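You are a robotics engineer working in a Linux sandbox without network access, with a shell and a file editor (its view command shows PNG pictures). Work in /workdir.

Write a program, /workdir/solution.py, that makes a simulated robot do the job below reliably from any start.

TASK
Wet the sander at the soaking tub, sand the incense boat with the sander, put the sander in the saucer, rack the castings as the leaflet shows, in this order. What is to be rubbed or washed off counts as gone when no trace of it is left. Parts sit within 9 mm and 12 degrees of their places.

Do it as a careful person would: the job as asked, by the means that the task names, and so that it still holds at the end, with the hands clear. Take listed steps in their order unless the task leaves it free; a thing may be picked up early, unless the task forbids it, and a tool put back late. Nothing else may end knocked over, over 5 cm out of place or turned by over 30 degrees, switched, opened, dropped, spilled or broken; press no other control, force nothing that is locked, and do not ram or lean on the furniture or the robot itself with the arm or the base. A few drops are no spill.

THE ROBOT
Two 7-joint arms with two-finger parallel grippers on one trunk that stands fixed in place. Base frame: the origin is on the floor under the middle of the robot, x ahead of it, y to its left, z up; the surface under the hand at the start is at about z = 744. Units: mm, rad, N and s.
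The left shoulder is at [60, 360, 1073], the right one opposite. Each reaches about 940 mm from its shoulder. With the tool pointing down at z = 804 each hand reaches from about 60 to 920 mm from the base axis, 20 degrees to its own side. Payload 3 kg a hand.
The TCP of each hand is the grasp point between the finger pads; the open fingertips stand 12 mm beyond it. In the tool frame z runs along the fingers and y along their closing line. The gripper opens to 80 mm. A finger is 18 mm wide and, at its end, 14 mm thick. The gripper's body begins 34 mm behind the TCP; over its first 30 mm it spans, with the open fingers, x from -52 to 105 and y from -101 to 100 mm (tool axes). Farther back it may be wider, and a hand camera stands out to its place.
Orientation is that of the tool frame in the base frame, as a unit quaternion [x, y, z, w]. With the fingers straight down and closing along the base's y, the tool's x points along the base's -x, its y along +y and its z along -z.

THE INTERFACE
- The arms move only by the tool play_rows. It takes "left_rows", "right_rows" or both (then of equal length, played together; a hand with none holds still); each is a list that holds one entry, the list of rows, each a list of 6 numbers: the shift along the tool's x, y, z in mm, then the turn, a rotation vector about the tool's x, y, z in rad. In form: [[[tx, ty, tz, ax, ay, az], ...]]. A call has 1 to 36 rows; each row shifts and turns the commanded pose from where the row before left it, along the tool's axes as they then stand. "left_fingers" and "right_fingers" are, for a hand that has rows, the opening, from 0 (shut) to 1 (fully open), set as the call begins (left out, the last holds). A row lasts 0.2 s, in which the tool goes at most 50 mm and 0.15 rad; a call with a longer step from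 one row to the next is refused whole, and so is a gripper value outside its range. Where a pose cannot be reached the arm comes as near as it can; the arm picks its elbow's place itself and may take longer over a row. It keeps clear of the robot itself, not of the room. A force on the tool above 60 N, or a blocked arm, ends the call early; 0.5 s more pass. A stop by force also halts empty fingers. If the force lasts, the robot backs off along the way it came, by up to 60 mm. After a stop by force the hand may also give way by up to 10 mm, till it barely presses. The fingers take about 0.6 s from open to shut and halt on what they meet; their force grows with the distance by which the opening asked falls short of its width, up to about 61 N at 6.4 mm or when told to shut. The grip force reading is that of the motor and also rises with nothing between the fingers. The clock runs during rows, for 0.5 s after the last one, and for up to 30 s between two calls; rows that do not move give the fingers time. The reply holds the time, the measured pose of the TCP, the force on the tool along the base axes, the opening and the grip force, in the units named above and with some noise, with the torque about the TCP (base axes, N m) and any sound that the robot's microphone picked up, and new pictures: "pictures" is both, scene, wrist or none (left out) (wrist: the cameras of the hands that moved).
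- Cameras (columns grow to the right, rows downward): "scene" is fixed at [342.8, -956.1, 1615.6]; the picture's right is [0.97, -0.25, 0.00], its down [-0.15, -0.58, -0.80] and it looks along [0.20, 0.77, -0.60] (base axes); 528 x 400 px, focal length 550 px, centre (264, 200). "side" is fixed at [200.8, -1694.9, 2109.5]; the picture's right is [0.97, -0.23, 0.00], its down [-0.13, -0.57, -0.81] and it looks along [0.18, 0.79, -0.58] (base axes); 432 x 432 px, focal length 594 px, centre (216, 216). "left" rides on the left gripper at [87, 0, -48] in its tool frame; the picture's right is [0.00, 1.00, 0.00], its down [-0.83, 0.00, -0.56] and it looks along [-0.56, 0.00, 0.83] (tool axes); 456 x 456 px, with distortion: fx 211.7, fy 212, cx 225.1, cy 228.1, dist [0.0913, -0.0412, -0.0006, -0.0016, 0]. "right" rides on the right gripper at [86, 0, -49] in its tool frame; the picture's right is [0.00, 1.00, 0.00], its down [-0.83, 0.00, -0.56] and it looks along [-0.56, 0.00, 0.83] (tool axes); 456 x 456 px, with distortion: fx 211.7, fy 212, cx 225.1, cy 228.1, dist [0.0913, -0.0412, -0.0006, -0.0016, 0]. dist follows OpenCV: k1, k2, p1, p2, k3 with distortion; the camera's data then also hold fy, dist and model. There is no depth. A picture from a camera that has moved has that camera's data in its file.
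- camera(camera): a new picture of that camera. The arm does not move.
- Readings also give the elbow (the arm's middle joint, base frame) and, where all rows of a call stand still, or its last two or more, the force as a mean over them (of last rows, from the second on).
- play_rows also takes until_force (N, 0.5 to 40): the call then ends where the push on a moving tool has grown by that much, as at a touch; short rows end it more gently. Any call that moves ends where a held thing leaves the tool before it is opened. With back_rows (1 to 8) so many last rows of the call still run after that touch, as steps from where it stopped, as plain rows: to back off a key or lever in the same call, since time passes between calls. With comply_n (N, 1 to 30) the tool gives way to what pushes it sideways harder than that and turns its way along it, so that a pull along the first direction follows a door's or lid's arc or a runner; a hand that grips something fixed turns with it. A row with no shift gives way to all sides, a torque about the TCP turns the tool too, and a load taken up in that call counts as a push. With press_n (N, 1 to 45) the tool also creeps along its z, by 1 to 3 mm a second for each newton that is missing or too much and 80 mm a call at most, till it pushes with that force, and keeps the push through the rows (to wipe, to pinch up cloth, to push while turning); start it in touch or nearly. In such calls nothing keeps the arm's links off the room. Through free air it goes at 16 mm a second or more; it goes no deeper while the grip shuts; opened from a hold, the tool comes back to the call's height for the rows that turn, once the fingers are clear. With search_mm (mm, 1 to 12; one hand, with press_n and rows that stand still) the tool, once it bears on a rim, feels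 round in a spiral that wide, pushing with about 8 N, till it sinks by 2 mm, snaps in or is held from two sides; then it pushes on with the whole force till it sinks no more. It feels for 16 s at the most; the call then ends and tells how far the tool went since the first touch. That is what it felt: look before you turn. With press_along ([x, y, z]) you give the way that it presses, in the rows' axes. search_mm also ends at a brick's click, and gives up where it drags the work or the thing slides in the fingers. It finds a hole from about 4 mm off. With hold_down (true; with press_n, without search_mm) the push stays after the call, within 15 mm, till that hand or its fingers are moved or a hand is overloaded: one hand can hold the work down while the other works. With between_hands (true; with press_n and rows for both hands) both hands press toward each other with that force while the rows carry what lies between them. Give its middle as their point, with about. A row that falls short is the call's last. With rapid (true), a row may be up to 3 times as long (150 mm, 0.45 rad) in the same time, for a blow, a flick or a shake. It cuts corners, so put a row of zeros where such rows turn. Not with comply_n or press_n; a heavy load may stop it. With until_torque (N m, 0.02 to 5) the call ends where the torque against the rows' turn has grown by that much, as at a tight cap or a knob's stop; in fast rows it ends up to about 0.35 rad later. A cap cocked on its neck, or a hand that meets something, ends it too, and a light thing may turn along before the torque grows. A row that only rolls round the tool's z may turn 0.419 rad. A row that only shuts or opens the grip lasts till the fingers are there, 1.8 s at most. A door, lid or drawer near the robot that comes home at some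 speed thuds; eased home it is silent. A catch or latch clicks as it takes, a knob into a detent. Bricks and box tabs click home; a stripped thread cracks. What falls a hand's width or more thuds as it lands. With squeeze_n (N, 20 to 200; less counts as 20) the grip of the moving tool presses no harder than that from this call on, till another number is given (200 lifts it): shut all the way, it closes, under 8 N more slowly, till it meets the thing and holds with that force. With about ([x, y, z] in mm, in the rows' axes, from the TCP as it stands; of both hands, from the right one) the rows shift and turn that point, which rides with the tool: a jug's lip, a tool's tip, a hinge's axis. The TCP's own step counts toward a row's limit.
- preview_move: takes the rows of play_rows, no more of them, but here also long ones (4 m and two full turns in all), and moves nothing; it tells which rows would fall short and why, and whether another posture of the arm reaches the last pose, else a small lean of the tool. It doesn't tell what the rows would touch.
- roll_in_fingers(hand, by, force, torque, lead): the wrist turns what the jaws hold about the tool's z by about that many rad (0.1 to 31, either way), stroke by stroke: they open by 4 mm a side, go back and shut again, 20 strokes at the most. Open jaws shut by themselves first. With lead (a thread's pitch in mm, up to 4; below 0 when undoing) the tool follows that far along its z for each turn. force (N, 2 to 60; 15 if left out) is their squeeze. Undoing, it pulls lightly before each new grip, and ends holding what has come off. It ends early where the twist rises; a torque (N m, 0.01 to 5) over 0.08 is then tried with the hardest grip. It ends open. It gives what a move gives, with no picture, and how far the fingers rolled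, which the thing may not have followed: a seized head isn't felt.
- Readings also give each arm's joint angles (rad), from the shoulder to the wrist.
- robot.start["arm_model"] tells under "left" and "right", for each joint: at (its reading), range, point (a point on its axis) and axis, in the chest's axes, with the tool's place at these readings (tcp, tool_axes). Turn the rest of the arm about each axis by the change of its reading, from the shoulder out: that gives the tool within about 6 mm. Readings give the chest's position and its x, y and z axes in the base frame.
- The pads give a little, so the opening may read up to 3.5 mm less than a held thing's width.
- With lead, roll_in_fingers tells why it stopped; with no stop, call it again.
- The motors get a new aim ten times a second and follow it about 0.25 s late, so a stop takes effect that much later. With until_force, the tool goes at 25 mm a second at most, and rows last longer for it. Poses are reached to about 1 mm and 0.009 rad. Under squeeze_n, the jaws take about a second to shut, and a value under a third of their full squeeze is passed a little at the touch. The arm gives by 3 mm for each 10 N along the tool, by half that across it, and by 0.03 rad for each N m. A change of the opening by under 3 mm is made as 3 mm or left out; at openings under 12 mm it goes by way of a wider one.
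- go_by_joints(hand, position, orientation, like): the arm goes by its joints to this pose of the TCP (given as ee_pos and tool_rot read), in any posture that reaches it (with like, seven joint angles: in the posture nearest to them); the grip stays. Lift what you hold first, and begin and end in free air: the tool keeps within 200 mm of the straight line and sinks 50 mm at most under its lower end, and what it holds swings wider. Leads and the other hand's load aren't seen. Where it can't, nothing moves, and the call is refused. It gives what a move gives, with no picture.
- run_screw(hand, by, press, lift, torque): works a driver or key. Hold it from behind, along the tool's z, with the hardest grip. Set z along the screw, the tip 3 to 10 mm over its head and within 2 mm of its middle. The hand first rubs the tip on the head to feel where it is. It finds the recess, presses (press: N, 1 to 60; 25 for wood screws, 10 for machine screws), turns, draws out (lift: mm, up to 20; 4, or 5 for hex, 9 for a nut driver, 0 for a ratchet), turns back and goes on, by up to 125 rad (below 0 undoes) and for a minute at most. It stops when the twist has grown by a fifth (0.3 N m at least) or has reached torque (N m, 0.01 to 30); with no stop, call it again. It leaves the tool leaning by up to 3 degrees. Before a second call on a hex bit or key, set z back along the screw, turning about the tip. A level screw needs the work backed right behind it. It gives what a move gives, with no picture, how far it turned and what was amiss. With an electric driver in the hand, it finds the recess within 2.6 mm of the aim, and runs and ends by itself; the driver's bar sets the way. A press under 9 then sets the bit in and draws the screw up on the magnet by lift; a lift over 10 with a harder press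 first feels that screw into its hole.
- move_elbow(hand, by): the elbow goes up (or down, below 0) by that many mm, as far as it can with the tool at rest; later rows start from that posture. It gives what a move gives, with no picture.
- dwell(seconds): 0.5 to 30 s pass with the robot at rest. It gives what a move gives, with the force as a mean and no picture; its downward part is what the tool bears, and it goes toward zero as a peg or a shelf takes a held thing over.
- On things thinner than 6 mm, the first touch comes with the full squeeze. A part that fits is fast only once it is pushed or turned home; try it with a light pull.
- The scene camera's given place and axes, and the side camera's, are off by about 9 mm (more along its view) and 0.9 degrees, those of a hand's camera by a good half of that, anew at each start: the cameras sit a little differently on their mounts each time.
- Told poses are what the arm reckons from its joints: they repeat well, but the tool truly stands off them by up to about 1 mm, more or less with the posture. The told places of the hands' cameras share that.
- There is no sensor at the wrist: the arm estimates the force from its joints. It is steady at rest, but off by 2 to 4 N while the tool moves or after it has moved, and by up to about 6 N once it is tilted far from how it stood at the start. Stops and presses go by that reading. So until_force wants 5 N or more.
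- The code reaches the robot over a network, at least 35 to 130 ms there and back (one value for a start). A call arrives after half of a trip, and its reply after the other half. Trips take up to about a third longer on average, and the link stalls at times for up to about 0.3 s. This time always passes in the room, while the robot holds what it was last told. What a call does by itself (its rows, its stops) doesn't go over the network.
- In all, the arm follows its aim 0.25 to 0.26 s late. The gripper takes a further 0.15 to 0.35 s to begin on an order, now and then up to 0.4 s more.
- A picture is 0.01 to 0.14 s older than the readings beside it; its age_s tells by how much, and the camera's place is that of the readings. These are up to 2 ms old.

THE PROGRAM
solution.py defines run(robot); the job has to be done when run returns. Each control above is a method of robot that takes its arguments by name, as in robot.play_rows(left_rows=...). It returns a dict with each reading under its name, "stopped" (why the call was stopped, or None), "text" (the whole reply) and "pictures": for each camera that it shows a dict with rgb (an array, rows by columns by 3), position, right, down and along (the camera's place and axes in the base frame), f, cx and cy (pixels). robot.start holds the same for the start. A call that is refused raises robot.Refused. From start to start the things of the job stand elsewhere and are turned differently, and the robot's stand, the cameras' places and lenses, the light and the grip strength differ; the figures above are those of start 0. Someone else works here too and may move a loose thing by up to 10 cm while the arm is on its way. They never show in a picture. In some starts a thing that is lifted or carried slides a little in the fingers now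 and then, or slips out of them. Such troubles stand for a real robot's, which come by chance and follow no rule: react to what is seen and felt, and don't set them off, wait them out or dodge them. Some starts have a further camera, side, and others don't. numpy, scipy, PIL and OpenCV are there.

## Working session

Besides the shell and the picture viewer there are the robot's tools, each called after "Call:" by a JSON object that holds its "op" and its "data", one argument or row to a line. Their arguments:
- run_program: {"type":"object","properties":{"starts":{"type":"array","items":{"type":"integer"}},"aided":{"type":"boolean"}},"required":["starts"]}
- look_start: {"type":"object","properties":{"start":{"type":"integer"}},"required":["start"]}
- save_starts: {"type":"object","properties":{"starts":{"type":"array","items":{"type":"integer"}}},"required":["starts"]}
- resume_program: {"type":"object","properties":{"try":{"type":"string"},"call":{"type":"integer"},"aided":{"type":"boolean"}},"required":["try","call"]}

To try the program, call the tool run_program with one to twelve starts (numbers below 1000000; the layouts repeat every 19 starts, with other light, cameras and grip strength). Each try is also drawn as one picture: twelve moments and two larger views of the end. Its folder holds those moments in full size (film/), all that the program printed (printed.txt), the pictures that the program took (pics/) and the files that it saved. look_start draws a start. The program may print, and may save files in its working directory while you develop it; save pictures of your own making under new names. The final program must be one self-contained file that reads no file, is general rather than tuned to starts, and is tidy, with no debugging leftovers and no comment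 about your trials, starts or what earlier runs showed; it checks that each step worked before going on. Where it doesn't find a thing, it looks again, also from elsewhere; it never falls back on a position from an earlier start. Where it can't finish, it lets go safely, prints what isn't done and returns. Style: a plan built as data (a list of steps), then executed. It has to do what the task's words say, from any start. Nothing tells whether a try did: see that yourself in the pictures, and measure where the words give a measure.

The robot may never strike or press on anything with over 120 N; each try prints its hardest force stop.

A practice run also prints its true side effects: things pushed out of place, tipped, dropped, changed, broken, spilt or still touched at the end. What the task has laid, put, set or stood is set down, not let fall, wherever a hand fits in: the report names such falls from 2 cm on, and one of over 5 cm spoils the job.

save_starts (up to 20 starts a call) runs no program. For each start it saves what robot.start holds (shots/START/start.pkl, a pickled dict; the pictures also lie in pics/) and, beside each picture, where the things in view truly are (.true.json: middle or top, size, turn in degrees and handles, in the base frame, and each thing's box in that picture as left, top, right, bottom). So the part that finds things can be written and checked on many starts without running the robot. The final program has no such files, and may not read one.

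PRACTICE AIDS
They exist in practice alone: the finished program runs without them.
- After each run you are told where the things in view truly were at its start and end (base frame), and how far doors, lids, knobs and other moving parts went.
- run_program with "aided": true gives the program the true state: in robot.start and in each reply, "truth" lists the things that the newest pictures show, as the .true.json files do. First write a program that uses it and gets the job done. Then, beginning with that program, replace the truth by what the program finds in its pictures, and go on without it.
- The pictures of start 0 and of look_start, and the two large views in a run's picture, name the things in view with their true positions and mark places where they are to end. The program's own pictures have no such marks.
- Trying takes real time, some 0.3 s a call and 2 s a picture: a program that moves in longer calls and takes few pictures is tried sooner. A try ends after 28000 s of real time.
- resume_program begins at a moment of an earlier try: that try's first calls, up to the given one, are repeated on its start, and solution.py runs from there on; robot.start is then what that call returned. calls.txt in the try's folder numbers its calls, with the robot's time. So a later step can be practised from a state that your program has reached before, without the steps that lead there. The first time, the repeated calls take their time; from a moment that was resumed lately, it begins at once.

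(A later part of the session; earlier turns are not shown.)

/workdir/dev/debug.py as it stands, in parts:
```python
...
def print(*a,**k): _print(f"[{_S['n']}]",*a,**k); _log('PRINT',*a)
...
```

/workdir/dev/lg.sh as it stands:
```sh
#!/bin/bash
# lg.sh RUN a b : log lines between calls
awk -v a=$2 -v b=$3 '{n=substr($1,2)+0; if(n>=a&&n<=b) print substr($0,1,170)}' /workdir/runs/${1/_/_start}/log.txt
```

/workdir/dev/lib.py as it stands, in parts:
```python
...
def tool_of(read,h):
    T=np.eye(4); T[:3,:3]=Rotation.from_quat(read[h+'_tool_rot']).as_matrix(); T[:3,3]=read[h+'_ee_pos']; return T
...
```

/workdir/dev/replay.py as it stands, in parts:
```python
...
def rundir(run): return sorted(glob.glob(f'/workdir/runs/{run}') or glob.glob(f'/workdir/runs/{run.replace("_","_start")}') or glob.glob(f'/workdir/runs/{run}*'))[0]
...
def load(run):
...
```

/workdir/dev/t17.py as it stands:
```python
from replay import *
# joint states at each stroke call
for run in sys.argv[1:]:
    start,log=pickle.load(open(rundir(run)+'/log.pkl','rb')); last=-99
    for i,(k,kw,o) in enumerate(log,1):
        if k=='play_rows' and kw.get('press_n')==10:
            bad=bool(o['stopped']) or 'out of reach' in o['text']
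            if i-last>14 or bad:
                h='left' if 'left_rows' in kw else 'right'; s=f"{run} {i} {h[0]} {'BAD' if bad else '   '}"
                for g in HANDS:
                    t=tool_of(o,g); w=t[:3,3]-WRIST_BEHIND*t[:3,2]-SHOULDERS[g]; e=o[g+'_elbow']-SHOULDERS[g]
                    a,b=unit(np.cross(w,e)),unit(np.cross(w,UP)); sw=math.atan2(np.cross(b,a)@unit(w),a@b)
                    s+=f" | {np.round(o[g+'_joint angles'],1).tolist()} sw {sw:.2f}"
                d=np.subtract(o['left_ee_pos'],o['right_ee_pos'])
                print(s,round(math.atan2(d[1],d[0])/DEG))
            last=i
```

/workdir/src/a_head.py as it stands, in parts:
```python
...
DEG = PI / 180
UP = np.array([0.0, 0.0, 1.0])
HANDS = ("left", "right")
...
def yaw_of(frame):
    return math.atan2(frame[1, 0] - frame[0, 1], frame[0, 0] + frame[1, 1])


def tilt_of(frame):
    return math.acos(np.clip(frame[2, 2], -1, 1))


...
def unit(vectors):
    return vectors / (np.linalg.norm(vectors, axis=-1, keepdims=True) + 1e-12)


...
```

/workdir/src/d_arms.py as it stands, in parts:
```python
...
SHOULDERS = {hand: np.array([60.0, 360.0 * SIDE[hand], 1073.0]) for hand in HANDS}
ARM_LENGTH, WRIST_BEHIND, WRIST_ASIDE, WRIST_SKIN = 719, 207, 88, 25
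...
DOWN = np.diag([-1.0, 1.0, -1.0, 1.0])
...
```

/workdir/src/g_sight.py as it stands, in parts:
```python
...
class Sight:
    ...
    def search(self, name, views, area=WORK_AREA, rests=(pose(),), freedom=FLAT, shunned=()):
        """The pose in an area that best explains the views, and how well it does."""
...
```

```bash
cd /workdir && dev/lg.sh 036_52 30 215; cat dev/replay.py; cd dev; python3 replay.py 036_52 178 216
```

```text
[34 t107] stock level 740.1 tub(547.1,253.5,740.1,-0)0.84 leafl(855.4,106.1,740.1,-78)0.89 drain(677.8,-252.4,740.1,12)0.84 sauce(495.2,-106.9,740.1,122)0.83 sande(485.9,
[34 t107] mounts [ 0.2 -8.  -2.6  5.6 -1.5  0. ] [ -5.5  -0.1 -11.    5.    2.5  -9.5]
[34 t107] station right (666.1,-52.6,740.1,-90) [-26, -14]
[34 t107] take right boat w56 z1 l0
[36 t124]   confirm boat True (620.2,-10.5,740.1,-119) 0.91 
[40 t134]   took True 54.2
[40 t134] set down right (666.1,-52.6,740.1,-90)
[43 t138]   in hand boat  [-0.0, -0.2, -0.3] -0.1 
[47 t145]   lowered -0.3 [0.3, -1.0, 1.0]
[51 t150]   confirm boat True (666.0,-52.7,740.1,-90) 0.92 
[51 t150] take right sander w41 z-9 l14
[54 t155]   confirm sander True (486.0,25.4,740.1,109) 0.82 
[58 t164]   took True 40.0
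[60 t169]   in hand sander  [2.2, 0.0, -1.0] 0.0 
[60 t169]   confirm tub True (547.2,253.5,740.1,-1) 0.79 
[65 t182] sand half 0
[65 t182] take left boat w56 z-2 l26
[71 t202]   confirm boat True (666.0,-52.2,740.1,-90) 0.91 
[75 t212]   took True 54.6
[108 t332]   confirm boat True (666.6,-52.3,740.1,-90) 0.94 
[110 t336]   confirm boat True (666.2,-52.3,740.1,-90) 0.93 
[110 t336] smooth True
[110 t336] sanded 0
[110 t336] take left boat w6.5 z4 l10
[112 t338]   confirm boat True (666.1,-51.9,740.1,-90) 0.9 
[116 t348]   took True 6.2
[116 t348] set down left (666.1,-52.6,740.1,90)
[118 t355]   in hand boat  [-3.9, -0.2, 1.0] -2.1 
[122 t363]   lowered 2.2 [0.3, -0.3, 1.2]
[126 t368]   confirm boat True (666.2,-52.2,740.1,86) 0.94 
[132 t388]   in hand sander  [-0.1, -0.5, 0.1] -0.1 
[132 t388]   confirm tub True (547.2,253.6,740.1,-4) 0.8 
[137 t401] sand half 3
[137 t401] take left boat w56 z-2 l26
[142 t420]   confirm boat True (666.2,-51.7,740.1,86) 0.93 
[146 t430]   took True 54.6
[179 t550]   confirm boat True (666.9,-52.1,740.1,86) 0.92 
[181 t554]   confirm boat True (666.4,-51.8,740.1,86) 0.92 
[181 t554] smooth True
[181 t554] sanded 3
[181 t554] set down right (495.2,-106.9,743.6,-58)
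[187 t570]   in hand sander  [6.8, 0.1, -5.9] -18.6 
[187 t570]   confirm saucer True (494.9,-106.6,740.1,122) 0.84 
[187 t570] set down right (556.1,17.4,740.1,60)
[189 t577]   in hand sander  [0.3, 0.1, -0.4] -0.4 
[193 t584]   lowered 0.1 [-0.3, -0.3, 1.7]
[197 t589]     search sander (548.0,4.0,740.1,60) 0.8
[197 t589]   confirm sander True (548.0,4.0,740.1,60) 0.8 
[197 t589] take right sander w41 z-7 l0
[198 t591] PRINT put the sander in the saucer: the right hand fell short: out of reach
[205 t600] take left sander w41 z-7 l10
[207 t603] PRINT put the sander in the saucer: the right hand fell short: out of reach
[213 t611] take left sander w41 z-7 l10
[214 t612] PRINT put the sander in the saucer: the right hand fell short: out of reach
import sys,pickle,io,contextlib
sys.path.insert(0,'/workdir/dev')
from lib import *
import json,re,os
def rundir(run): return sorted(glob.glob(f'/workdir/runs/{run}') or glob.glob(f'/workdir/runs/{run.replace("_","_start")}') or glob.glob(f'/workdir/runs/{run}*'))[0]
def picfile(d,i):
    ns=[int(l.split()[0]) for l in open(d+'/calls.txt') if l.strip().endswith('camera')]
    return [f for f in sorted(glob.glob(d+'/pics/*.png'),key=lambda f:int(f.split('/')[-1].split('_')[0])) if '/000_' not in f][ns.index(i)]
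def picture(d,i):
    f=picfile(d,i); p=json.load(open(f[:-3]+'json')); p['rgb']=np.ascontiguousarray(cv2.imread(f)[...,::-1]); return p
class Lazy(dict):
    def __init__(s,mk): s.mk=mk
    def __missing__(s,i): s[i]=s.mk(i); return s[i]
def load(run):
    d=rundir(run); txt=open(d+'/log.txt' if os.path.exists(d+'/log.txt') else d+'/printed.txt').read()
    start,log=pickle.load(open(d+'/log.pkl','rb')) if os.path.exists(d+'/log.pkl') else (None,None)
    m=re.findall(r'mounts \[(.*?)\] \[(.*?)\]',txt)[-1]
    M={'right':np.array(m[0].split(),float),'left':np.array(m[1].split(),float)}
    def mk(i):
        h=picfile(d,i).split('_')[-1][:-4]; p=picture(d,i)
        if log:
            last=[o for k,kw,o in log[:i] if 'left_ee_pos' in o][-1]; v=View(p,M[h],tool_of(last,h),last[h+'_gripper_width']); v.truth=log[i-1][2].get('truth',[])
        else:
            v=View(p,M[h],np.eye(4),80); v.tool=v.told@inverse(np.array([[0,-.826,-.563,87],[1,0,0,0],[0,-.563,.826,-48],[0,0,0,1]])); v.remasked()
        v.hand=h; return v
    C=[(int(a),n,pose(float(x),float(y),float(z),float(w)*DEG)) for a,n,x,y,z,w in re.findall(r'\[(\d+) t\d+\]\s+confirm (.*?) True \((.*?),(.*?),(.*?),(.*?)\)',txt)]
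    return Lazy(mk),C,log
def calls(run,a,b):
    start,log=pickle.load(open(rundir(run)+'/log.pkl','rb'))
    for i,(k,kw,out) in enumerate(log,1):
        if a<=i<=b:
            if k!='play_rows': print(i,k,kw); continue
            h='left' if 'left_rows' in kw else 'right'
            print(i,h[0],len(kw[h+'_rows'][0]),{x[-7:]:np.round(y,2).tolist() for x,y in kw.items() if 'rows' not in x and 'along' not in x},out['t'],out[h+'_ee_pos'],out[h+'_force'],out[h+'_gripper_width'],(out['stopped'] or '')[:90],[l.split('arm can: ')[-1][:260] for l in out['text'].split('\n') if not l.startswith(('left_','right_','left joints','right joints','chest','t:','stopped','done'))] or '',out[h+'_joint angles'] if 'reach' in out['text'] else '')
if __name__=='__main__': calls(sys.argv[1],int(sys.argv[2]),int(sys.argv[3]))
178 l 4 {'fingers': 1.0} 549.9 [669.6, -11.1, 880.0] [-1.5, -0.2, 1.6] 79.7   
179 camera {'camera': 'left'}
180 l 15 {} 553.6 [664.8, -71.3, 845.2] [0.6, -0.4, 0.0] 79.7   
181 camera {'camera': 'left'}
182 l 3 {} 555.0 [664.7, -71.7, 884.8] [0.5, -0.2, -0.5] 79.7   
183 l 24 {} 560.4 [329.5, 430.1, 1118.3] [-0.8, 0.4, -0.5] 79.7   
184 move_elbow {'hand': 'left', 'by': 300}
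185 r 28 {} 568.0 [487.8, -95.6, 875.3] [-0.4, -0.8, -0.4] 40.0   
186 move_elbow {'hand': 'right', 'by': 300}
187 camera {'camera': 'right'}
188 r 23 {} 576.7 [545.8, -1.8, 805.1] [0.3, -0.7, -0.2] 40.0   
189 camera {'camera': 'right'}
190 r 6 {} 578.7 [545.8, -2.2, 805.2] [0.6, -0.5, -0.1] 40.0   
191 r 5 {'l_force': 6} 580.3 [544.9, -1.8, 783.0] [0.1, -1.3, 0.5] 40.0   
192 r 12 {'l_force': 6} 582.6 [545.2, -1.6, 775.2] [0.3, -1.3, 1.1] 40.0 stopped in row 9 (right hand): the force on the tool changed by as much as was asked; the   
193 r 7 {'l_force': 6} 584.0 [545.3, -1.7, 775.2] [-0.3, -0.3, 1.7] 40.0 stopped in row 4 (right hand): the force on the tool changed by as much as was asked; the   
194 r 4 {'fingers': 0.69} 585.7 [545.3, -1.7, 775.2] [-0.3, 0.0, 1.4] 54.9   
195 r 4 {} 587.1 [545.4, -1.7, 879.7] [1.1, -0.7, 0.5] 54.9   
196 r 4 {'fingers': 1.0} 588.9 [545.4, -1.7, 879.6] [1.0, -0.9, 0.3] 80.0   
197 camera {'camera': 'right'}
198 r 10 {} 590.6 [545.1, -1.1, 872.4] [-1.0, 0.0, 1.1] 80.0  ['row 4 (row 4: joint 3, 6 at its end (1 is at the shoulder); short by 4.0 mm and 0.087 rad)'] [-2.438, -0.661, 2.857, 1.677, -2.363, -0.569, 1.995]
199 l 3 {} 591.8 [329.8, 429.8, 1118.5] [-0.8, -0.3, -0.6] 79.7   
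200 l 4 {'fingers': 1.0} 593.2 [329.8, 429.8, 1118.6] [-0.7, -0.4, -0.5] 79.7   
201 l 4 {'fingers': 1.0} 594.6 [329.8, 429.8, 1118.5] [-0.7, -0.4, -0.4] 79.7   
202 r 3 {} 595.8 [544.9, -1.1, 872.2] [-1.2, 0.1, 1.1] 80.0   
203 r 4 {'fingers': 1.0} 597.1 [544.9, -1.1, 872.2] [-1.1, 0.2, 1.1] 80.0   
204 r 2 {} 598.9 [545.0, -1.2, 879.7] [1.1, -0.7, -0.3] 80.0   
205 r 4 {'fingers': 1.0} 600.3 [544.9, -1.3, 880.2] [0.2, -0.8, 1.1] 80.0   
206 r 2 {} 601.8 [544.7, -2.1, 880.2] [0.5, -0.2, 1.2] 80.0  ['row 1 (row 1: joint 3, 6 at its end (1 is at the shoulder); short by 5.0 mm and 0.0 rad)'] [-2.424, -0.644, 2.84, 1.688, -2.363, -0.574, 1.995]
207 r 21 {} 603.4 [511.7, -65.2, 913.3] [0.1, -0.5, 0.1] 80.0  ['row 5 (row 5: joint 6, 7 at its end (1 is at the shoulder); short by 22.0 mm and 0.052 rad)'] [-2.288, -0.454, 2.646, 1.937, -2.389, -0.562, 2.089]
208 l 3 {} 604.6 [329.8, 429.8, 1118.6] [-0.6, -0.6, -0.2] 79.7   
209 l 4 {'fingers': 1.0} 606.0 [329.8, 429.8, 1118.5] [-0.6, -0.5, -0.1] 79.7   
210 l 4 {'fingers': 1.0} 607.4 [329.8, 429.8, 1118.6] [-0.6, -0.5, -0.2] 79.7   
211 r 3 {} 608.5 [511.8, -64.9, 913.2] [-0.3, -0.2, -0.1] 80.0   
212 r 4 {'fingers': 1.0} 609.9 [511.8, -64.9, 913.2] [-0.2, -0.5, 0.2] 80.0   
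213 r 4 {'fingers': 1.0} 611.3 [511.8, -64.9, 913.2] [-0.3, -0.3, 0.1] 80.0   
214 r 19 {} 612.5 [501.8, -82.5, 921.6] [-0.2, 1.5, -0.7] 80.0  ['row 3 (row 3: joint 6, 7 at its end (1 is at the shoulder); short by 11.0 mm and 0.035 rad)'] [-2.203, -0.408, 2.538, 2.007, -2.374, -0.562, 2.086]
215 l 3 {} 613.7 [329.8, 429.9, 1118.6] [-0.1, 0.2, 0.2] 79.7   
216 l 4 {'fingers': 1.0} 615.1 [329.8, 429.9, 1118.6] [-0.2, 0.3, 0.1] 79.7   
```

```bash
cd /workdir && dev/lg.sh 036_44 30 330; echo; dev/lg.sh 036_50 30 60
```

```text
[36 t105] stock level 749.1 tub(540.3,289.1,749.1,-178)0.86 leafl(897.5,93.9,749.1,-79)0.84 drain(727.7,-172.3,749.1,-75)0.83 sauce(548.2,-144.6,749.1,-79)0.83 sande(594.
[36 t105] mounts [  5.2   0.9  12.3 -17.4  -3.4  -9.9] [ 1.6 -2.2  5.9 -1.7 -3.   5.3]
[36 t105] station right (629.4,11.3,749.1,-135) [-26, -14]
[36 t105] take right sander w41 z-9 l14
[39 t122]   confirm sander True (594.4,21.8,749.1,111) 0.86 
[43 t132]   took True 40.0
[45 t137]   in hand sander  [1.6, -0.5, -1.0] 0.3 
[45 t137]   confirm tub True (540.2,289.0,749.1,-174) 0.81 
[50 t150] take left boat w56 z2 l10
[56 t171]   confirm boat True (723.4,55.1,749.1,-98) 0.86 
[60 t181]   took True 54.5
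[60 t181] set down left (629.4,11.3,749.1,-135)
[62 t184]   in hand boat  [-0.3, 0.0, -0.6] 0.3 
[66 t192]   lowered -0.4 [1.0, 1.1, -0.6]
[70 t197]   confirm boat True (630.1,10.7,749.1,-135) 0.84 
[76 t215]   in hand sander  [-0.3, 0.1, -0.4] -0.4 
[76 t215]   confirm tub True (540.0,288.9,749.1,-169) 0.59 
[81 t228] sand half 0
[81 t228] take left boat w56 z-2 l26
[86 t247]   confirm boat True (629.7,10.6,749.1,-135) 0.78 
[90 t257]   took True 54.8
[123 t378]   confirm boat True (629.8,11.1,749.1,-135) 0.9 
[126 t384]   confirm boat True (629.4,10.4,749.1,-135) 0.83 
[126 t384] smooth True
[126 t384] sanded 0
[126 t384] take left boat w56 z1 l0
[128 t389]   confirm boat True (630.2,10.9,749.1,-135) 0.93 
[132 t399]   took True 54.5
[132 t399] set down left (629.4,11.3,749.1,45)
[135 t407]   in hand boat  [0.3, -0.1, 0.1] 0.3 
[139 t415]   lowered 0.3 [-0.2, 0.5, 1.7]
[143 t420]   confirm boat True (629.8,11.2,749.1,45) 0.95 
[150 t439]   in hand sander  [0.2, -0.3, 1.2] -0.1 
[150 t439]   confirm tub True (538.0,285.3,749.1,-163) 0.65 
[153 t442]   in hand sander  [0.0, -0.1, -0.4] 0.2 
[153 t442]   confirm tub True (538.1,286.1,749.1,-157) 0.62 
[159 t456] sand half 3
[159 t456] take left boat w56 z-2 l26
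[164 t475]   confirm boat True (630.1,12.0,749.1,45) 0.85 
[168 t485]   took True 55.1
[172 t501] PRINT sand the incense boat: the sander did not meet the boat
[186 t529] station right (659.4,41.3,749.1,-135) [-26, -14]
[186 t529] take left boat w56 z1 l0
[188 t540]     search boat (673.0,53.8,749.1,42) 0.86
[188 t540]   confirm boat True (673.0,53.8,749.1,42) 0.86 
[188 t540]   took False 79.9
[188 t540] take left boat w56 z1 l0
[190 t542]   confirm boat True (673.5,54.3,749.1,42) 0.84 
[194 t552]   took True 54.5
[194 t552] set down left (659.4,41.3,749.1,45)
[196 t554]   in hand boat  [0.2, -0.5, -0.2] -0.0 
[200 t562]   lowered -0.4 [0.4, 0.8, 2.6]
[204 t567]   confirm boat True (660.0,41.4,749.1,45) 0.86 
[210 t586]   in hand sander  [-0.4, 0.2, 0.1] -0.1 
[210 t586]   confirm tub True (538.7,285.3,749.1,-152) 0.81 
[216 t600] sand half 3
[216 t600] take left boat w56 z-2 l26
[221 t618]   confirm boat True (660.1,41.5,749.1,45) 0.84 
[225 t628]   took True 54.8
[234 t664] PRINT sand the incense boat: the right hand fell short: out of reach
[249 t694] station right (549.4,-8.7,749.1,-120) [-26, -14]
[249 t694] take left boat w56 z1 l0
[251 t704]   confirm boat True (660.7,40.8,749.1,45) 0.89 
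[255 t714]   took True 54.5
[255 t714] set down left (549.4,-8.7,749.1,60)
[257 t718]   in hand boat  [0.2, -0.5, 0.2] 0.5 
[261 t725]   lowered 0.2 [1.2, 0.6, 0.1]
[265 t730]   confirm boat True (549.1,-8.8,749.1,60) 0.87 
[271 t748]   in hand sander  [0.5, 0.0, 0.1] -0.1 
[271 t748]   confirm tub True (538.7,284.9,749.1,-150) 0.81 
[276 t761] sand half 3
[276 t761] take left boat w56 z-2 l26
[281 t779]     search saucer (552.9,-135.6,749.1,102) 0.58
[281 t779]   confirm saucer True (552.9,-135.6,749.1,102) 0.58 
[281 t779] PRINT sand the incense boat: the saucer is not where it was
[286 t786] sand half 3
[286 t786] take left boat w56 z-2 l26
[288 t788]   confirm boat True (549.6,-8.9,749.1,60) 0.85 
[292 t798]   took True 54.8
[324 t915]   confirm boat True (549.7,-9.0,749.1,59) 0.89 
[327 t921]   confirm boat True (549.4,-9.3,749.1,59) 0.89 
[327 t921] smooth True
[327 t921] sanded 3
[327 t921] set down right (552.9,-135.6,752.6,102)

[36 t105] stock level 742.9 tub(577.3,409.1,742.9,179)0.82 leafl(941.8,195.4,742.9,-74)0.90 drain(783.3,-73.8,742.9,-84)0.83 sauce(588.9,-70.8,742.9,91)0.79 sande(564.7,5
[36 t105] mounts [-2.9  5.7 -2.3  4.7 -4.9 -1.3] [-0.5  2.5 -5.6 -5.5 11.3  1.6]
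[36 t105] station left (686.3,138.6,742.9,45) [-26, -14]
[36 t105] take left boat w56 z2 l10
[40 t127]   confirm boat True (682.9,197.9,742.9,0) 0.94 
[44 t136] PRINT lay the boat ready: the left hand met something on its way down to the boat
[51 t146] take left boat w56 z2 l10
[54 t154]     search boat (760.2,157.8,742.9,2) 0.84
[54 t154]   confirm boat True (760.2,157.8,742.9,2) 0.84 
[54 t154]   took False 80.0
[54 t154] take left boat w56 z1 l0
[56 t161]   confirm boat True (759.0,156.8,742.9,2) 0.92 
[60 t171]   took True 54.6
[60 t171] set down left (686.3,138.6,742.9,-135)
```

```bash
cd /workdir/dev && cat > joints.py <<'E'
from replay import *
run,h=sys.argv[1],sys.argv[2]; a,b=map(int,sys.argv[3:5])
start,log=pickle.load(open(rundir(run)+'/log.pkl','rb')); last=None
for i,(k,kw,o) in enumerate(log,1):
    if h+'_joint angles' in o and a<=i<=b:
        j=np.array(o[h+'_joint angles'])
        if last is None or np.abs(j-last).max()>0.15 or k=='go_by_joints':
            t=tool_of(o,h); w=t[:3,3]-WRIST_BEHIND*t[:3,2]-SHOULDERS[h]; e=o[h+'_elbow']-SHOULDERS[h]
            p,q=unit(np.cross(w,e)),unit(np.cross(w,UP)); sw=math.atan2(np.cross(q,p)@unit(w),p@q)
            print(i,k[:9],np.round(t[:3,3]).tolist(),f"hd{yaw_of(t@DOWN)/DEG:.0f} tilt{tilt_of(t@DOWN)/DEG:.0f}",j.round(2).tolist(),f"sw {sw:.2f}",'SHORT' if 'short' in o['text'] else ''); last=j
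if len(sys.argv)>5: print([ (np.round(j['range'],2).tolist()) for j in start['arm_model'][h]['joints']] if 'joints' in start['arm_model'][h] else start['arm_model'][h])
E
python3 joints.py 036_52 right 0 207 1
```

```text
1 play_rows [638.0, -202.0, 1053.0] hd0 tilt0 [0.19, 0.17, 0.08, 1.9, -0.02, 1.07, 0.28] sw 0.02 
2 play_rows [560.0, -290.0, 1089.0] hd-0 tilt15 [0.11, 0.01, 0.02, 1.96, 0.04, 1.42, 0.12] sw -0.00 
4 play_rows [570.0, -200.0, 984.0] hd-56 tilt0 [0.21, 0.07, 0.1, 2.22, -0.01, 0.86, 1.29] sw 0.01 
6 play_rows [600.0, -201.0, 964.0] hd8 tilt25 [0.13, 0.42, 0.16, 1.73, -0.0, 1.43, 0.15] sw 0.07 
8 play_rows [510.0, -200.0, 944.0] hd11 tilt15 [0.15, -0.08, 0.2, 2.63, -0.08, 0.32, 0.22] sw -0.01 
10 play_rows [570.0, -200.0, 983.0] hd74 tilt0 [0.18, 0.07, 0.13, 2.22, -0.01, 0.85, -0.99] sw 0.01 
12 play_rows [329.0, -428.0, 1120.0] hd-0 tilt0 [-0.21, -0.93, -0.03, 2.71, -0.02, 1.35, -0.22] sw 0.03 
29 play_rows [618.0, -10.0, 878.0] hd32 tilt0 [0.25, 0.6, 0.34, 1.77, -0.25, 0.82, 0.16] sw 0.22 
31 play_rows [678.0, -252.0, 891.0] hd-47 tilt0 [0.12, 0.46, 0.06, 1.92, -0.04, 0.76, 1.02] sw 0.03 
33 play_rows [496.0, -107.0, 881.0] hd30 tilt0 [0.14, 0.2, 0.37, 2.38, -0.13, 0.57, 0.1] sw 0.08 
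35 play_rows [619.0, -9.0, 849.0] hd62 tilt1 [0.22, 0.66, 0.38, 1.76, -0.33, 0.79, -0.32] sw 0.26 
39 play_rows [620.0, -10.0, 762.0] hd61 tilt0 [0.26, 0.83, 0.32, 1.72, -0.38, 0.65, -0.29] sw 0.29 
41 play_rows [666.0, -53.0, 792.0] hd90 tilt0 [0.1, 0.84, 0.42, 1.65, -0.44, 0.75, -0.84] sw 0.36 
49 play_rows [666.0, -51.0, 880.0] hd90 tilt0 [0.13, 0.66, 0.39, 1.67, -0.3, 0.87, -0.92] sw 0.27 
52 play_rows [490.0, 15.0, 850.0] hd109 tilt14 [-0.01, 0.51, 0.67, 2.2, -0.16, 0.48, -1.17] sw 0.32 
55 play_rows [489.0, 15.0, 850.0] hd109 tilt14 [0.11, 0.46, 0.56, 2.21, -0.01, 0.46, -1.28] sw 0.24 
57 play_rows [490.0, 14.0, 770.0] hd109 tilt14 [0.2, 0.65, 0.45, 2.16, -0.1, 0.33, -1.25] sw 0.28 
59 play_rows [535.0, 248.0, 898.0] hd30 tilt14 [0.92, 0.78, -0.0, 1.42, -0.14, 0.72, 0.5] sw 0.02 
62 play_rows [536.0, 246.0, 794.0] hd30 tilt14 [0.92, 0.96, -0.01, 1.38, -0.15, 0.57, 0.52] sw 0.02 
66 play_rows [535.0, 247.0, 885.0] hd30 tilt14 [0.92, 0.8, -0.0, 1.43, -0.15, 0.69, 0.5] sw 0.02 
67 play_rows [349.0, -359.0, 1095.0] hd3 tilt1 [0.43, -0.96, -0.36, 2.76, -0.3, 1.3, 0.24] sw 0.36 
69 move_elbo [328.0, -430.0, 1120.0] hd-0 tilt0 [-0.07, -0.94, -0.14, 2.72, -0.12, 1.36, -0.12] sw 0.16 
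76 play_rows [666.0, -202.0, 896.0] hd90 tilt14 [0.34, 0.44, -0.13, 1.95, 0.44, 0.75, -1.68] sw -0.09 
77 play_rows [666.0, -114.0, 822.0] hd90 tilt14 [0.44, 0.64, -0.08, 1.84, 0.49, 0.62, -1.6] sw -0.11 
78 play_rows [679.0, -113.0, 805.0] hd90 tilt14 [-0.06, 0.76, 0.44, 1.8, -0.12, 0.57, -1.21] sw 0.32 
102 play_rows [667.0, -203.0, 897.0] hd90 tilt14 [-0.34, 0.52, 0.58, 1.96, -0.06, 0.7, -1.36] sw 0.28 
103 play_rows [329.0, -430.0, 1120.0] hd-0 tilt0 [-0.67, -0.98, 0.32, 2.7, 0.27, 1.4, -0.53] sw -0.35 
104 move_elbo [330.0, -430.0, 1120.0] hd-0 tilt0 [-0.28, -0.92, 0.02, 2.71, 0.02, 1.35, -0.27] sw -0.02 
129 play_rows [522.0, 188.0, 916.0] hd54 tilt13 [0.38, 0.67, 0.56, 1.7, -0.5, 0.68, 0.22] sw 0.40 
130 play_rows [539.0, 241.0, 898.0] hd59 tilt14 [0.48, 0.85, 0.54, 1.43, -0.52, 0.75, 0.13] sw 0.48 
131 move_elbo [539.0, 242.0, 898.0] hd59 tilt14 [0.73, 0.78, 0.2, 1.45, -0.16, 0.69, -0.06] sw 0.17 
134 play_rows [540.0, 241.0, 793.0] hd59 tilt14 [0.75, 0.96, 0.18, 1.41, -0.19, 0.54, -0.04] sw 0.19 
138 play_rows [540.0, 241.0, 886.0] hd59 tilt14 [0.73, 0.79, 0.2, 1.46, -0.17, 0.66, -0.05] sw 0.17 
139 play_rows [355.0, -361.0, 1095.0] hd6 tilt1 [0.19, -0.88, -0.16, 2.75, -0.13, 1.24, 0.01] sw 0.15 
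147 play_rows [656.0, -202.0, 896.0] hd86 tilt14 [0.55, 0.44, -0.34, 1.99, 0.57, 0.75, -1.7] sw -0.19 
148 play_rows [663.0, -111.0, 822.0] hd86 tilt14 [0.5, 0.64, -0.14, 1.86, 0.55, 0.6, -1.55] sw -0.15 
149 play_rows [673.0, -112.0, 806.0] hd86 tilt14 [-0.02, 0.74, 0.4, 1.83, -0.07, 0.53, -1.18] sw 0.27 
173 play_rows [655.0, -202.0, 896.0] hd86 tilt14 [-0.32, 0.48, 0.56, 2.02, -0.02, 0.65, -1.3] sw 0.25 
174 play_rows [330.0, -431.0, 1119.0] hd0 tilt0 [-0.64, -0.96, 0.3, 2.7, 0.25, 1.39, -0.52] sw -0.32 
185 play_rows [488.0, -96.0, 875.0] hd-59 tilt14 [-1.24, -0.7, 1.9, 2.34, 0.68, 0.7, 1.2] sw -0.70 
186 move_elbo [488.0, -96.0, 876.0] hd-59 tilt14 [-1.83, -0.27, 2.44, 2.38, -0.13, 0.57, 1.76] sw -0.16 
188 play_rows [546.0, -2.0, 805.0] hd60 tilt32 [-2.45, -0.74, 2.8, 1.97, -1.46, -0.52, 1.03] sw -0.05 
191 play_rows [545.0, -2.0, 783.0] hd60 tilt33 [-2.4, -0.8, 2.76, 1.99, -1.3, -0.57, 0.89] sw -0.10 
195 play_rows [545.0, -2.0, 880.0] hd60 tilt33 [-2.35, -0.61, 2.68, 1.93, -1.75, -0.57, 1.36] sw -0.10 
198 play_rows [545.0, -1.0, 872.0] hd60 tilt25 [-2.44, -0.66, 2.86, 1.68, -2.36, -0.57, 2.0] sw -0.05 SHORT
207 play_rows [512.0, -65.0, 913.0] hd51 tilt22 [-2.29, -0.45, 2.65, 1.94, -2.39, -0.56, 2.09] sw -0.12 SHORT
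{'at': [0.19426, 0.16965, 0.07697, 1.89909, -0.01484, 1.07303, 0.27733], 'range': [[-2.86234, 2.86234], [-1.72788, 1.72788], [-2.86234, 2.86234], [0.10472, 3.03687], [-2.86234, 2.86234], [-0.57596, 3.12414], [-3.64774, 2.07694]], 'point': [[60.0, -360.0, 0.0], [60.0, -360.0, 0.0], [112.3, -349.7, 311.5], [190.7, -327.8, 297.6], [553.5, -225.9, 186.9], [553.5, -225.9, 186.9], [638.1, -201.8, 79.9]], 'axis': [[0.0, 0.0, 1.0], [-0.193, 0.9812, 0.0], [0.1656, 0.0326, 0.9856], [-0.2668, 0.9637, 0.013], [0.8453, 0.2405, -0.4771], [-0.2737, 0.9618, -0.0001], [0.0004, 0.0, -1.0]], 'slides': [False, False, False, False, False, False, False], 'tcp': [638.2, -201.8, -20.1], 'tool_axes': [[-1.0, 0.0001, -0.0004], [0.0001, 1.0, 0.0], [0.0004, 0.0, -1.0]]}
```

```bash
cd /workdir/dev && python3 replay.py 036_44 164 174; python3 replay.py 036_44 226 236; python3 t17.py 036_44;  python3 joints.py 036_44 right 205 250; ./lg.sh 036_44 327 345
```

```text
164 camera {'camera': 'left'}
165 l 6 {} 477.1 [658.6, 40.3, 859.3] [0.1, -1.8, -0.6] 79.9   
166 l 4 {'fingers': 0.89} 478.9 [658.6, 40.3, 859.3] [0.0, -1.8, -0.7] 71.0   
167 l 19 {'l_force': 6} 483.3 [657.9, 39.6, 766.7] [-0.3, -1.4, 1.2] 71.0   
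168 l 4 {'fingers': 0.0} 485.1 [657.8, 39.5, 766.8] [0.0, -1.8, 1.6] 55.1   
169 r 28 {} 491.4 [523.7, -97.2, 904.3] [-1.2, -1.2, -0.5] 40.0   
170 r 13 {} 494.6 [586.9, -31.9, 830.2] [-0.7, -0.9, -0.5] 40.0   
171 r 12 {} 497.9 [596.7, -40.0, 813.7] [-2.2, -1.0, -0.8] 40.0   
172 r 11 {'l_force': 6} 500.7 [596.4, -39.8, 792.6] [-1.4, -1.3, 0.8] 40.0   
173 r 3 {} 501.9 [596.4, -39.8, 792.7] [-1.3, -1.3, 0.7] 40.0   
174 r 4 {} 503.1 [595.6, -40.5, 887.7] [-0.1, -0.4, -1.5] 40.0  ['row 3 (row 3: the arm would meet the other arm; short by 6.0 mm and 0.0 rad)'] [0.035, 0.454, 0.485, 2.112, -0.326, 0.407, -0.052]
226 r 29 {} 634.6 [556.5, -67.3, 905.5] [-1.1, -1.3, -0.1] 40.0   
227 r 13 {} 637.8 [618.8, -1.4, 830.8] [-2.0, -1.1, -0.4] 40.0   
228 r 12 {} 640.8 [626.5, -10.4, 814.1] [-0.6, -1.5, -0.4] 40.0   
229 r 12 {'l_force': 6} 643.7 [627.4, -10.4, 798.9] [-1.6, -1.9, 2.5] 40.0 stopped in row 11 (right hand): the force on the tool changed by as much as was asked; the  
230 r 4 {'l_force': 6} 644.9 [627.4, -10.3, 798.9] [-1.2, -1.2, 1.3] 40.0 stopped in row 3 (right hand): the force on the tool changed by as much as was asked; the   
231 r 36 {'press_n': 10} 652.8 [628.8, -9.0, 798.8] [2.2, 2.4, 8.9] 40.0   
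232 r 36 {'press_n': 10} 660.5 [629.0, -8.9, 798.7] [0.5, 0.6, 9.4] 40.0   
233 r 2 {} 661.6 [625.8, -11.8, 807.8] [-1.5, -0.6, -0.8] 40.0   
234 r 12 {} 663.6 [627.0, 24.4, 813.4] [-0.8, -0.9, -0.9] 40.0  ['row 7 (row 7: the arm would meet the other arm; short by 4.0 mm and 0.0 rad)'] [0.571, 0.693, 0.026, 1.85, 0.093, 0.36, -0.288]
235 r 3 {} 664.8 [627.2, 24.3, 813.8] [-0.9, -0.9, -0.9] 40.0   
236 r 4 {} 665.6 [627.1, 24.1, 815.0] [-0.9, -0.5, -0.8] 40.0  ['row 1 (row 1: the arm would meet the other arm; short by 26.0 mm and 0.0 rad)'] [0.569, 0.689, 0.026, 1.85, 0.093, 0.361, -0.288]
036_44 96 r     | [0.4, 0.9, 0.0, 1.4, 0.5, 1.0, -2.3] sw 0.03 | [0.6, 0.6, -0.0, 2.1, 0.3, 0.2, -0.5] sw -0.04 52
036_44 231 r     | [0.6, 1.0, -0.3, 1.3, 0.7, 1.2, -2.4] sw 0.32 | [0.5, 0.7, 0.0, 1.9, 0.1, 0.3, -0.4] sw 0.00 53
036_44 298 r     | [0.8, 0.7, -0.3, 1.9, 1.0, 0.8, -2.3] sw 0.31 | [0.6, 0.5, -0.0, 2.3, 0.6, 0.2, -1.0] sw -0.09 68
205 play_rows [329.0, -428.0, 1120.0] hd-0 tilt0 [-0.4, -0.93, 0.12, 2.71, 0.09, 1.36, -0.35] sw -0.12 
207 play_rows [509.0, 184.0, 934.0] hd59 tilt12 [0.26, 0.66, 0.71, 1.73, -0.55, 0.73, 0.16] sw 0.47 
208 play_rows [535.0, 273.0, 906.0] hd68 tilt14 [0.47, 0.96, 0.65, 1.28, -0.6, 0.84, 0.01] sw 0.61 
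209 move_elbo [535.0, 274.0, 908.0] hd68 tilt14 [0.61, 0.88, 0.43, 1.3, -0.35, 0.79, -0.11] sw 0.39 
212 move_elbo [534.0, 274.0, 907.0] hd68 tilt14 [0.73, 0.85, 0.26, 1.31, -0.18, 0.77, -0.18] sw 0.23 
213 play_rows [534.0, 274.0, 803.0] hd68 tilt14 [0.75, 1.03, 0.24, 1.26, -0.21, 0.64, -0.19] sw 0.26 
217 play_rows [534.0, 274.0, 894.0] hd68 tilt14 [0.73, 0.87, 0.26, 1.3, -0.18, 0.75, -0.19] sw 0.24 
218 play_rows [357.0, -340.0, 1090.0] hd9 tilt2 [0.19, -0.87, -0.11, 2.76, -0.09, 1.21, -0.01] sw 0.10 
219 play_rows [332.0, -431.0, 1118.0] hd0 tilt0 [0.03, -0.94, -0.22, 2.7, -0.18, 1.37, -0.07] sw 0.24 
226 play_rows [556.0, -67.0, 906.0] hd45 tilt14 [0.49, 0.25, 0.04, 2.29, 0.14, 0.36, -0.39] sw -0.00 
227 play_rows [619.0, -1.0, 831.0] hd46 tilt14 [0.56, 0.61, 0.01, 1.95, 0.14, 0.35, -0.35] sw -0.01 
245 play_rows [328.0, -428.0, 1122.0] hd0 tilt0 [0.12, -0.97, -0.28, 2.7, -0.23, 1.39, -0.0] sw 0.30 
[327 t921]   confirm boat True (549.4,-9.3,749.1,59) 0.89 
[327 t921] smooth True
[327 t921] sanded 3
[327 t921] set down right (552.9,-135.6,752.6,102)
[332 t934]   in hand sander  [0.1, 0.2, 0.4] 0.7 
[332 t934]     search saucer (548.6,-144.8,749.1,-79) 0.83
[332 t934]   confirm saucer True (548.6,-144.8,749.1,-79) 0.83 
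[332 t934] set down right (548.6,-144.8,752.6,101)
[334 t937]   in hand sander  [-0.2, -0.2, 0.4] -0.1 
[334 t937]   confirm saucer True (548.4,-144.7,749.1,-79) 0.84 
[338 t948]   lowered -0.8 [-0.8, -1.7, 1.0]
[342 t953]   confirm sander True (548.7,-146.7,752.6,102) 0.7 
[342 t953] take right boat w56 z2 l10
[344 t956]   confirm boat True (549.6,-10.0,749.1,59) 0.96 
```

```bash
cd /workdir/dev && python3 replay.py 036_44 173 188 | cut -c1-260; python3 replay.py 036_44 235 250 | cut -c1-260; python3 replay.py 036_52 174 177; python3 - <<'E'
from replay import *
import collections
for d in sorted(glob.glob('/workdir/runs/03[46]_start*')+glob.glob('/workdir/runs/026_start*')):
    start,log=pickle.load(open(d+'/log.pkl','rb'))
    J=np.array([[o[h+'_joint angles'] for h in HANDS] for k,kw,o in log if 'left_joint angles' in o])
    sh=[(i,re.search(r'\(row \d+: (.*?)[;(]',o['text']).group(1)) for i,(k,kw,o) in enumerate(log,1) if 'short by' in o.get('text','') and re.search(r'\(row \d+: (.*?)[;(]',o['text'])]
    print(d[-12:],'j3',np.abs(J[:,:,2]).max(0),'j5',np.abs(J[:,:,4]).max(0),'j6',J[:,:,5].min(0),'gbj',sum(k=='go_by_joints' for k,_,_ in log),dict(collections.Counter(s for _,s in sh)))
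E
```

```text
173 r 3 {} 501.9 [596.4, -39.8, 792.7] [-1.3, -1.3, 0.7] 40.0   
174 r 4 {} 503.1 [595.6, -40.5, 887.7] [-0.1, -0.4, -1.5] 40.0  ['row 3 (row 3: the arm would meet the other arm; short by 6.0 mm and 0.0 rad)'] [0.035, 0.454, 0.485, 2.112, -0.326, 0.407, -0.052]
175 r 2 {} 503.9 [595.3, -40.3, 888.1] [0.0, -0.4, -0.6] 40.0  ['row 1 (row 1: the arm would meet the other arm; short by 6.0 mm and 0.0 rad)'] [0.035, 0.452, 0.483, 2.112, -0.326, 0.405, -0.051]
176 r 32 {} 510.9 [329.2, -428.4, 1120.2] [-0.3, -0.6, -0.2] 40.0   
177 l 3 {} 512.1 [657.6, 39.2, 766.7] [1.9, -1.5, 0.6] 55.1   
178 l 4 {'fingers': 0.88} 513.9 [657.5, 39.3, 766.7] [1.6, -1.5, 0.8] 70.2   
179 l 5 {} 515.5 [657.6, 39.6, 889.4] [-0.6, -1.4, 0.6] 70.2   
180 l 4 {'fingers': 1.0} 517.1 [657.6, 39.6, 889.2] [-0.7, -1.5, 0.6] 79.9   
181 l 2 {} 518.1 [657.5, 39.4, 893.9] [-0.5, -3.1, 0.0] 79.9   
182 l 25 {} 523.8 [330.3, 430.8, 1119.9] [1.2, 0.2, -0.8] 79.9   
183 r 3 {} 525.0 [329.3, -428.2, 1120.2] [0.0, -1.4, -0.1] 40.0   
184 l 3 {} 526.2 [330.4, 430.7, 1119.9] [1.2, 0.2, -0.8] 79.9   
185 l 4 {'fingers': 1.0} 527.6 [330.4, 430.8, 1119.9] [1.4, 0.1, -0.9] 79.9   
186 l 4 {'fingers': 1.0} 529.0 [330.4, 430.7, 1119.9] [1.3, 0.2, -0.8] 79.9   
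187 l 34 {} 539.8 [627.3, 10.0, 857.5] [0.7, 0.3, -0.3] 79.9   
188 camera {'camera': 'left'}
235 r 3 {} 664.8 [627.2, 24.3, 813.8] [-0.9, -0.9, -0.9] 40.0   
236 r 4 {} 665.6 [627.1, 24.1, 815.0] [-0.9, -0.5, -0.8] 40.0  ['row 1 (row 1: the arm would meet the other arm; short by 26.0 mm and 0.0 rad)'] [0.569, 0.689, 0.026, 1.85, 0.093, 0.361, -0.288]
237 l 3 {} 666.8 [688.9, 69.8, 767.9] [1.2, -0.5, -0.4] 54.8   
238 l 4 {'fingers': 0.87} 668.6 [688.9, 69.8, 767.9] [0.8, -0.9, -0.4] 69.7   
239 l 5 {} 670.2 [688.6, 69.0, 889.7] [-0.1, -0.2, 0.3] 69.7   
240 l 4 {'fingers': 1.0} 671.8 [688.6, 69.1, 889.5] [-0.3, -0.1, 0.4] 79.7   
241 l 2 {} 672.8 [689.0, 70.0, 893.7] [0.0, -1.3, -0.2] 79.7   
242 l 25 {} 678.4 [328.6, 428.5, 1119.7] [0.9, -0.6, -0.7] 79.7   
243 r 3 {} 679.6 [627.2, 24.0, 815.0] [-0.6, -1.0, -0.8] 40.0   
244 r 4 {} 681.1 [627.0, 24.3, 893.7] [-1.2, -1.0, -0.2] 40.0   
245 r 35 {} 688.7 [328.4, -427.9, 1121.5] [-1.3, -0.7, -0.7] 40.0   
246 move_elbow {'hand': 'right', 'by': 300}
247 l 3 {} 690.9 [328.5, 428.5, 1119.6] [0.5, -0.4, -0.7] 79.7   
248 l 4 {'fingers': 1.0} 692.4 [328.5, 428.5, 1119.7] [0.5, -0.4, -0.6] 79.7   
249 l 4 {'fingers': 1.0} 694.0 [328.5, 428.5, 1119.7] [0.4, -0.3, -0.7] 79.7   
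250 l 34 {} 704.5 [661.5, 42.1, 857.1] [1.0, -0.2, 1.3] 79.7   
174 r 28 {} 543.7 [330.5, -431.0, 1118.6] [0.1, -0.5, 0.4] 40.0   
175 move_elbow {'hand': 'right', 'by': 300}
176 l 4 {'fingers': 0.87} 546.5 [669.4, -11.0, 758.6] [-1.0, -0.1, 2.0] 69.8   
177 l 5 {} 548.1 [669.5, -11.1, 880.1] [-1.5, -0.2, 1.6] 69.8   
/026_start20 j3 [0.5  0.79] j5 [0.86 0.92] j6 [0.11 0.01] gbj 0 {}
/026_start21 j3 [1.16 0.47] j5 [1.07 1.24] j6 [0.08 0.1 ] gbj 0 {"the arm would meet the robot's body": 2}
/026_start22 j3 [0.48 0.64] j5 [0.67 1.02] j6 [0.34 0.27] gbj 0 {}
/026_start23 j3 [0.51 2.55] j5 [0.64 1.22] j6 [ 0.5  -0.14] gbj 0 {}
/026_start24 j3 [0.68 0.48] j5 [1.19 0.78] j6 [0.27 0.24] gbj 0 {}
/026_start25 j3 [1.56 0.68] j5 [1.26 0.8 ] j6 [0.1 0.2] gbj 0 {}
/026_start26 j3 [0.86 0.74] j5 [0.49 0.9 ] j6 [0.01 0.23] gbj 0 {}
/026_start27 j3 [0.71 1.09] j5 [0.67 1.24] j6 [0.45 0.11] gbj 0 {'the arm would meet the other arm': 15}
/026_start28 j3 [0.66 0.74] j5 [0.36 0.71] j6 [0.2  0.32] gbj 0 {'the arm is stretched': 1}
/026_start29 j3 [1.66 0.94] j5 [0.72 0.96] j6 [0.   0.04] gbj 0 {}
/034_start30 j3 [0.55 0.7 ] j5 [0.59 0.77] j6 [ 0.08 -0.08] gbj 0 {}
/034_start31 j3 [0.99 0.62] j5 [0.96 0.55] j6 [0.01 0.14] gbj 0 {}
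/034_start32 j3 [0.62 0.67] j5 [0.96 1.06] j6 [ 0.19 -0.02] gbj 0 {}
/034_start33 j3 [0.48 2.82] j5 [0.75 0.68] j6 [0.23 0.17] gbj 0 {}
/034_start34 j3 [0.53 0.99] j5 [0.54 0.73] j6 [0.06 0.33] gbj 0 {}
/034_start35 j3 [0.55 0.75] j5 [0.73 0.72] j6 [0.37 0.17] gbj 0 {}
/034_start36 j3 [2.72 1.01] j5 [1.47 1.99] j6 [-0.1  -0.06] gbj 0 {'the arm would meet the other arm': 4, "the arm would meet the robot's body": 3}
/034_start37 j3 [0.63 0.68] j5 [0.84 1.02] j6 [ 0.45 -0.12] gbj 0 {}
/034_start38 j3 [0.9  0.67] j5 [0.85 0.66] j6 [0.   0.16] gbj 0 {}
/034_start39 j3 [0.51 0.79] j5 [0.69 0.91] j6 [ 0.29 -0.03] gbj 0 {}
/034_start40 j3 [1.02 0.75] j5 [1.62 1.33] j6 [0.09 0.08] gbj 0 {}
/034_start46 j3 [0.7  0.75] j5 [0.63 1.31] j6 [0.45 0.33] gbj 0 {}
/036_start41 j3 [0.45 0.55] j5 [0.74 0.61] j6 [0.34 0.33] gbj 0 {}
/036_start42 j3 [0.58 2.85] j5 [0.62 1.09] j6 [ 0.5  -0.15] gbj 0 {}
/036_start43 j3 [0.89 0.43] j5 [0.69 0.67] j6 [0.06 0.22] gbj 0 {}
/036_start44 j3 [0.76 2.75] j5 [1.   0.95] j6 [0.24 0.12] gbj 0 {'the arm would meet the other arm': 4}
/036_start45 j3 [0.53 0.81] j5 [0.43 1.01] j6 [0.03 0.22] gbj 0 {}
/036_start47 j3 [0.79 0.75] j5 [0.83 0.66] j6 [0.34 0.02] gbj 0 {}
/036_start48 j3 [0.55 0.91] j5 [0.62 0.81] j6 [0.18 0.03] gbj 0 {}
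/036_start49 j3 [0.58 0.65] j5 [0.62 0.81] j6 [ 0.08 -0.09] gbj 0 {}
/036_start50 j3 [0.65 0.65] j5 [0.48 0.6 ] j6 [0.01 0.14] gbj 0 {}
/036_start51 j3 [0.67 0.6 ] j5 [0.89 1.23] j6 [0.17 0.14] gbj 0 {}
/036_start52 j3 [0.49 2.86] j5 [0.6  2.39] j6 [ 0.34 -0.58] gbj 0 {'joint 3, 6 at its end ': 2, 'joint 6, 7 at its end ': 19}
/036_start53 j3 [0.56 0.79] j5 [0.64 0.91] j6 [0.17 0.34] gbj 0 {}
```

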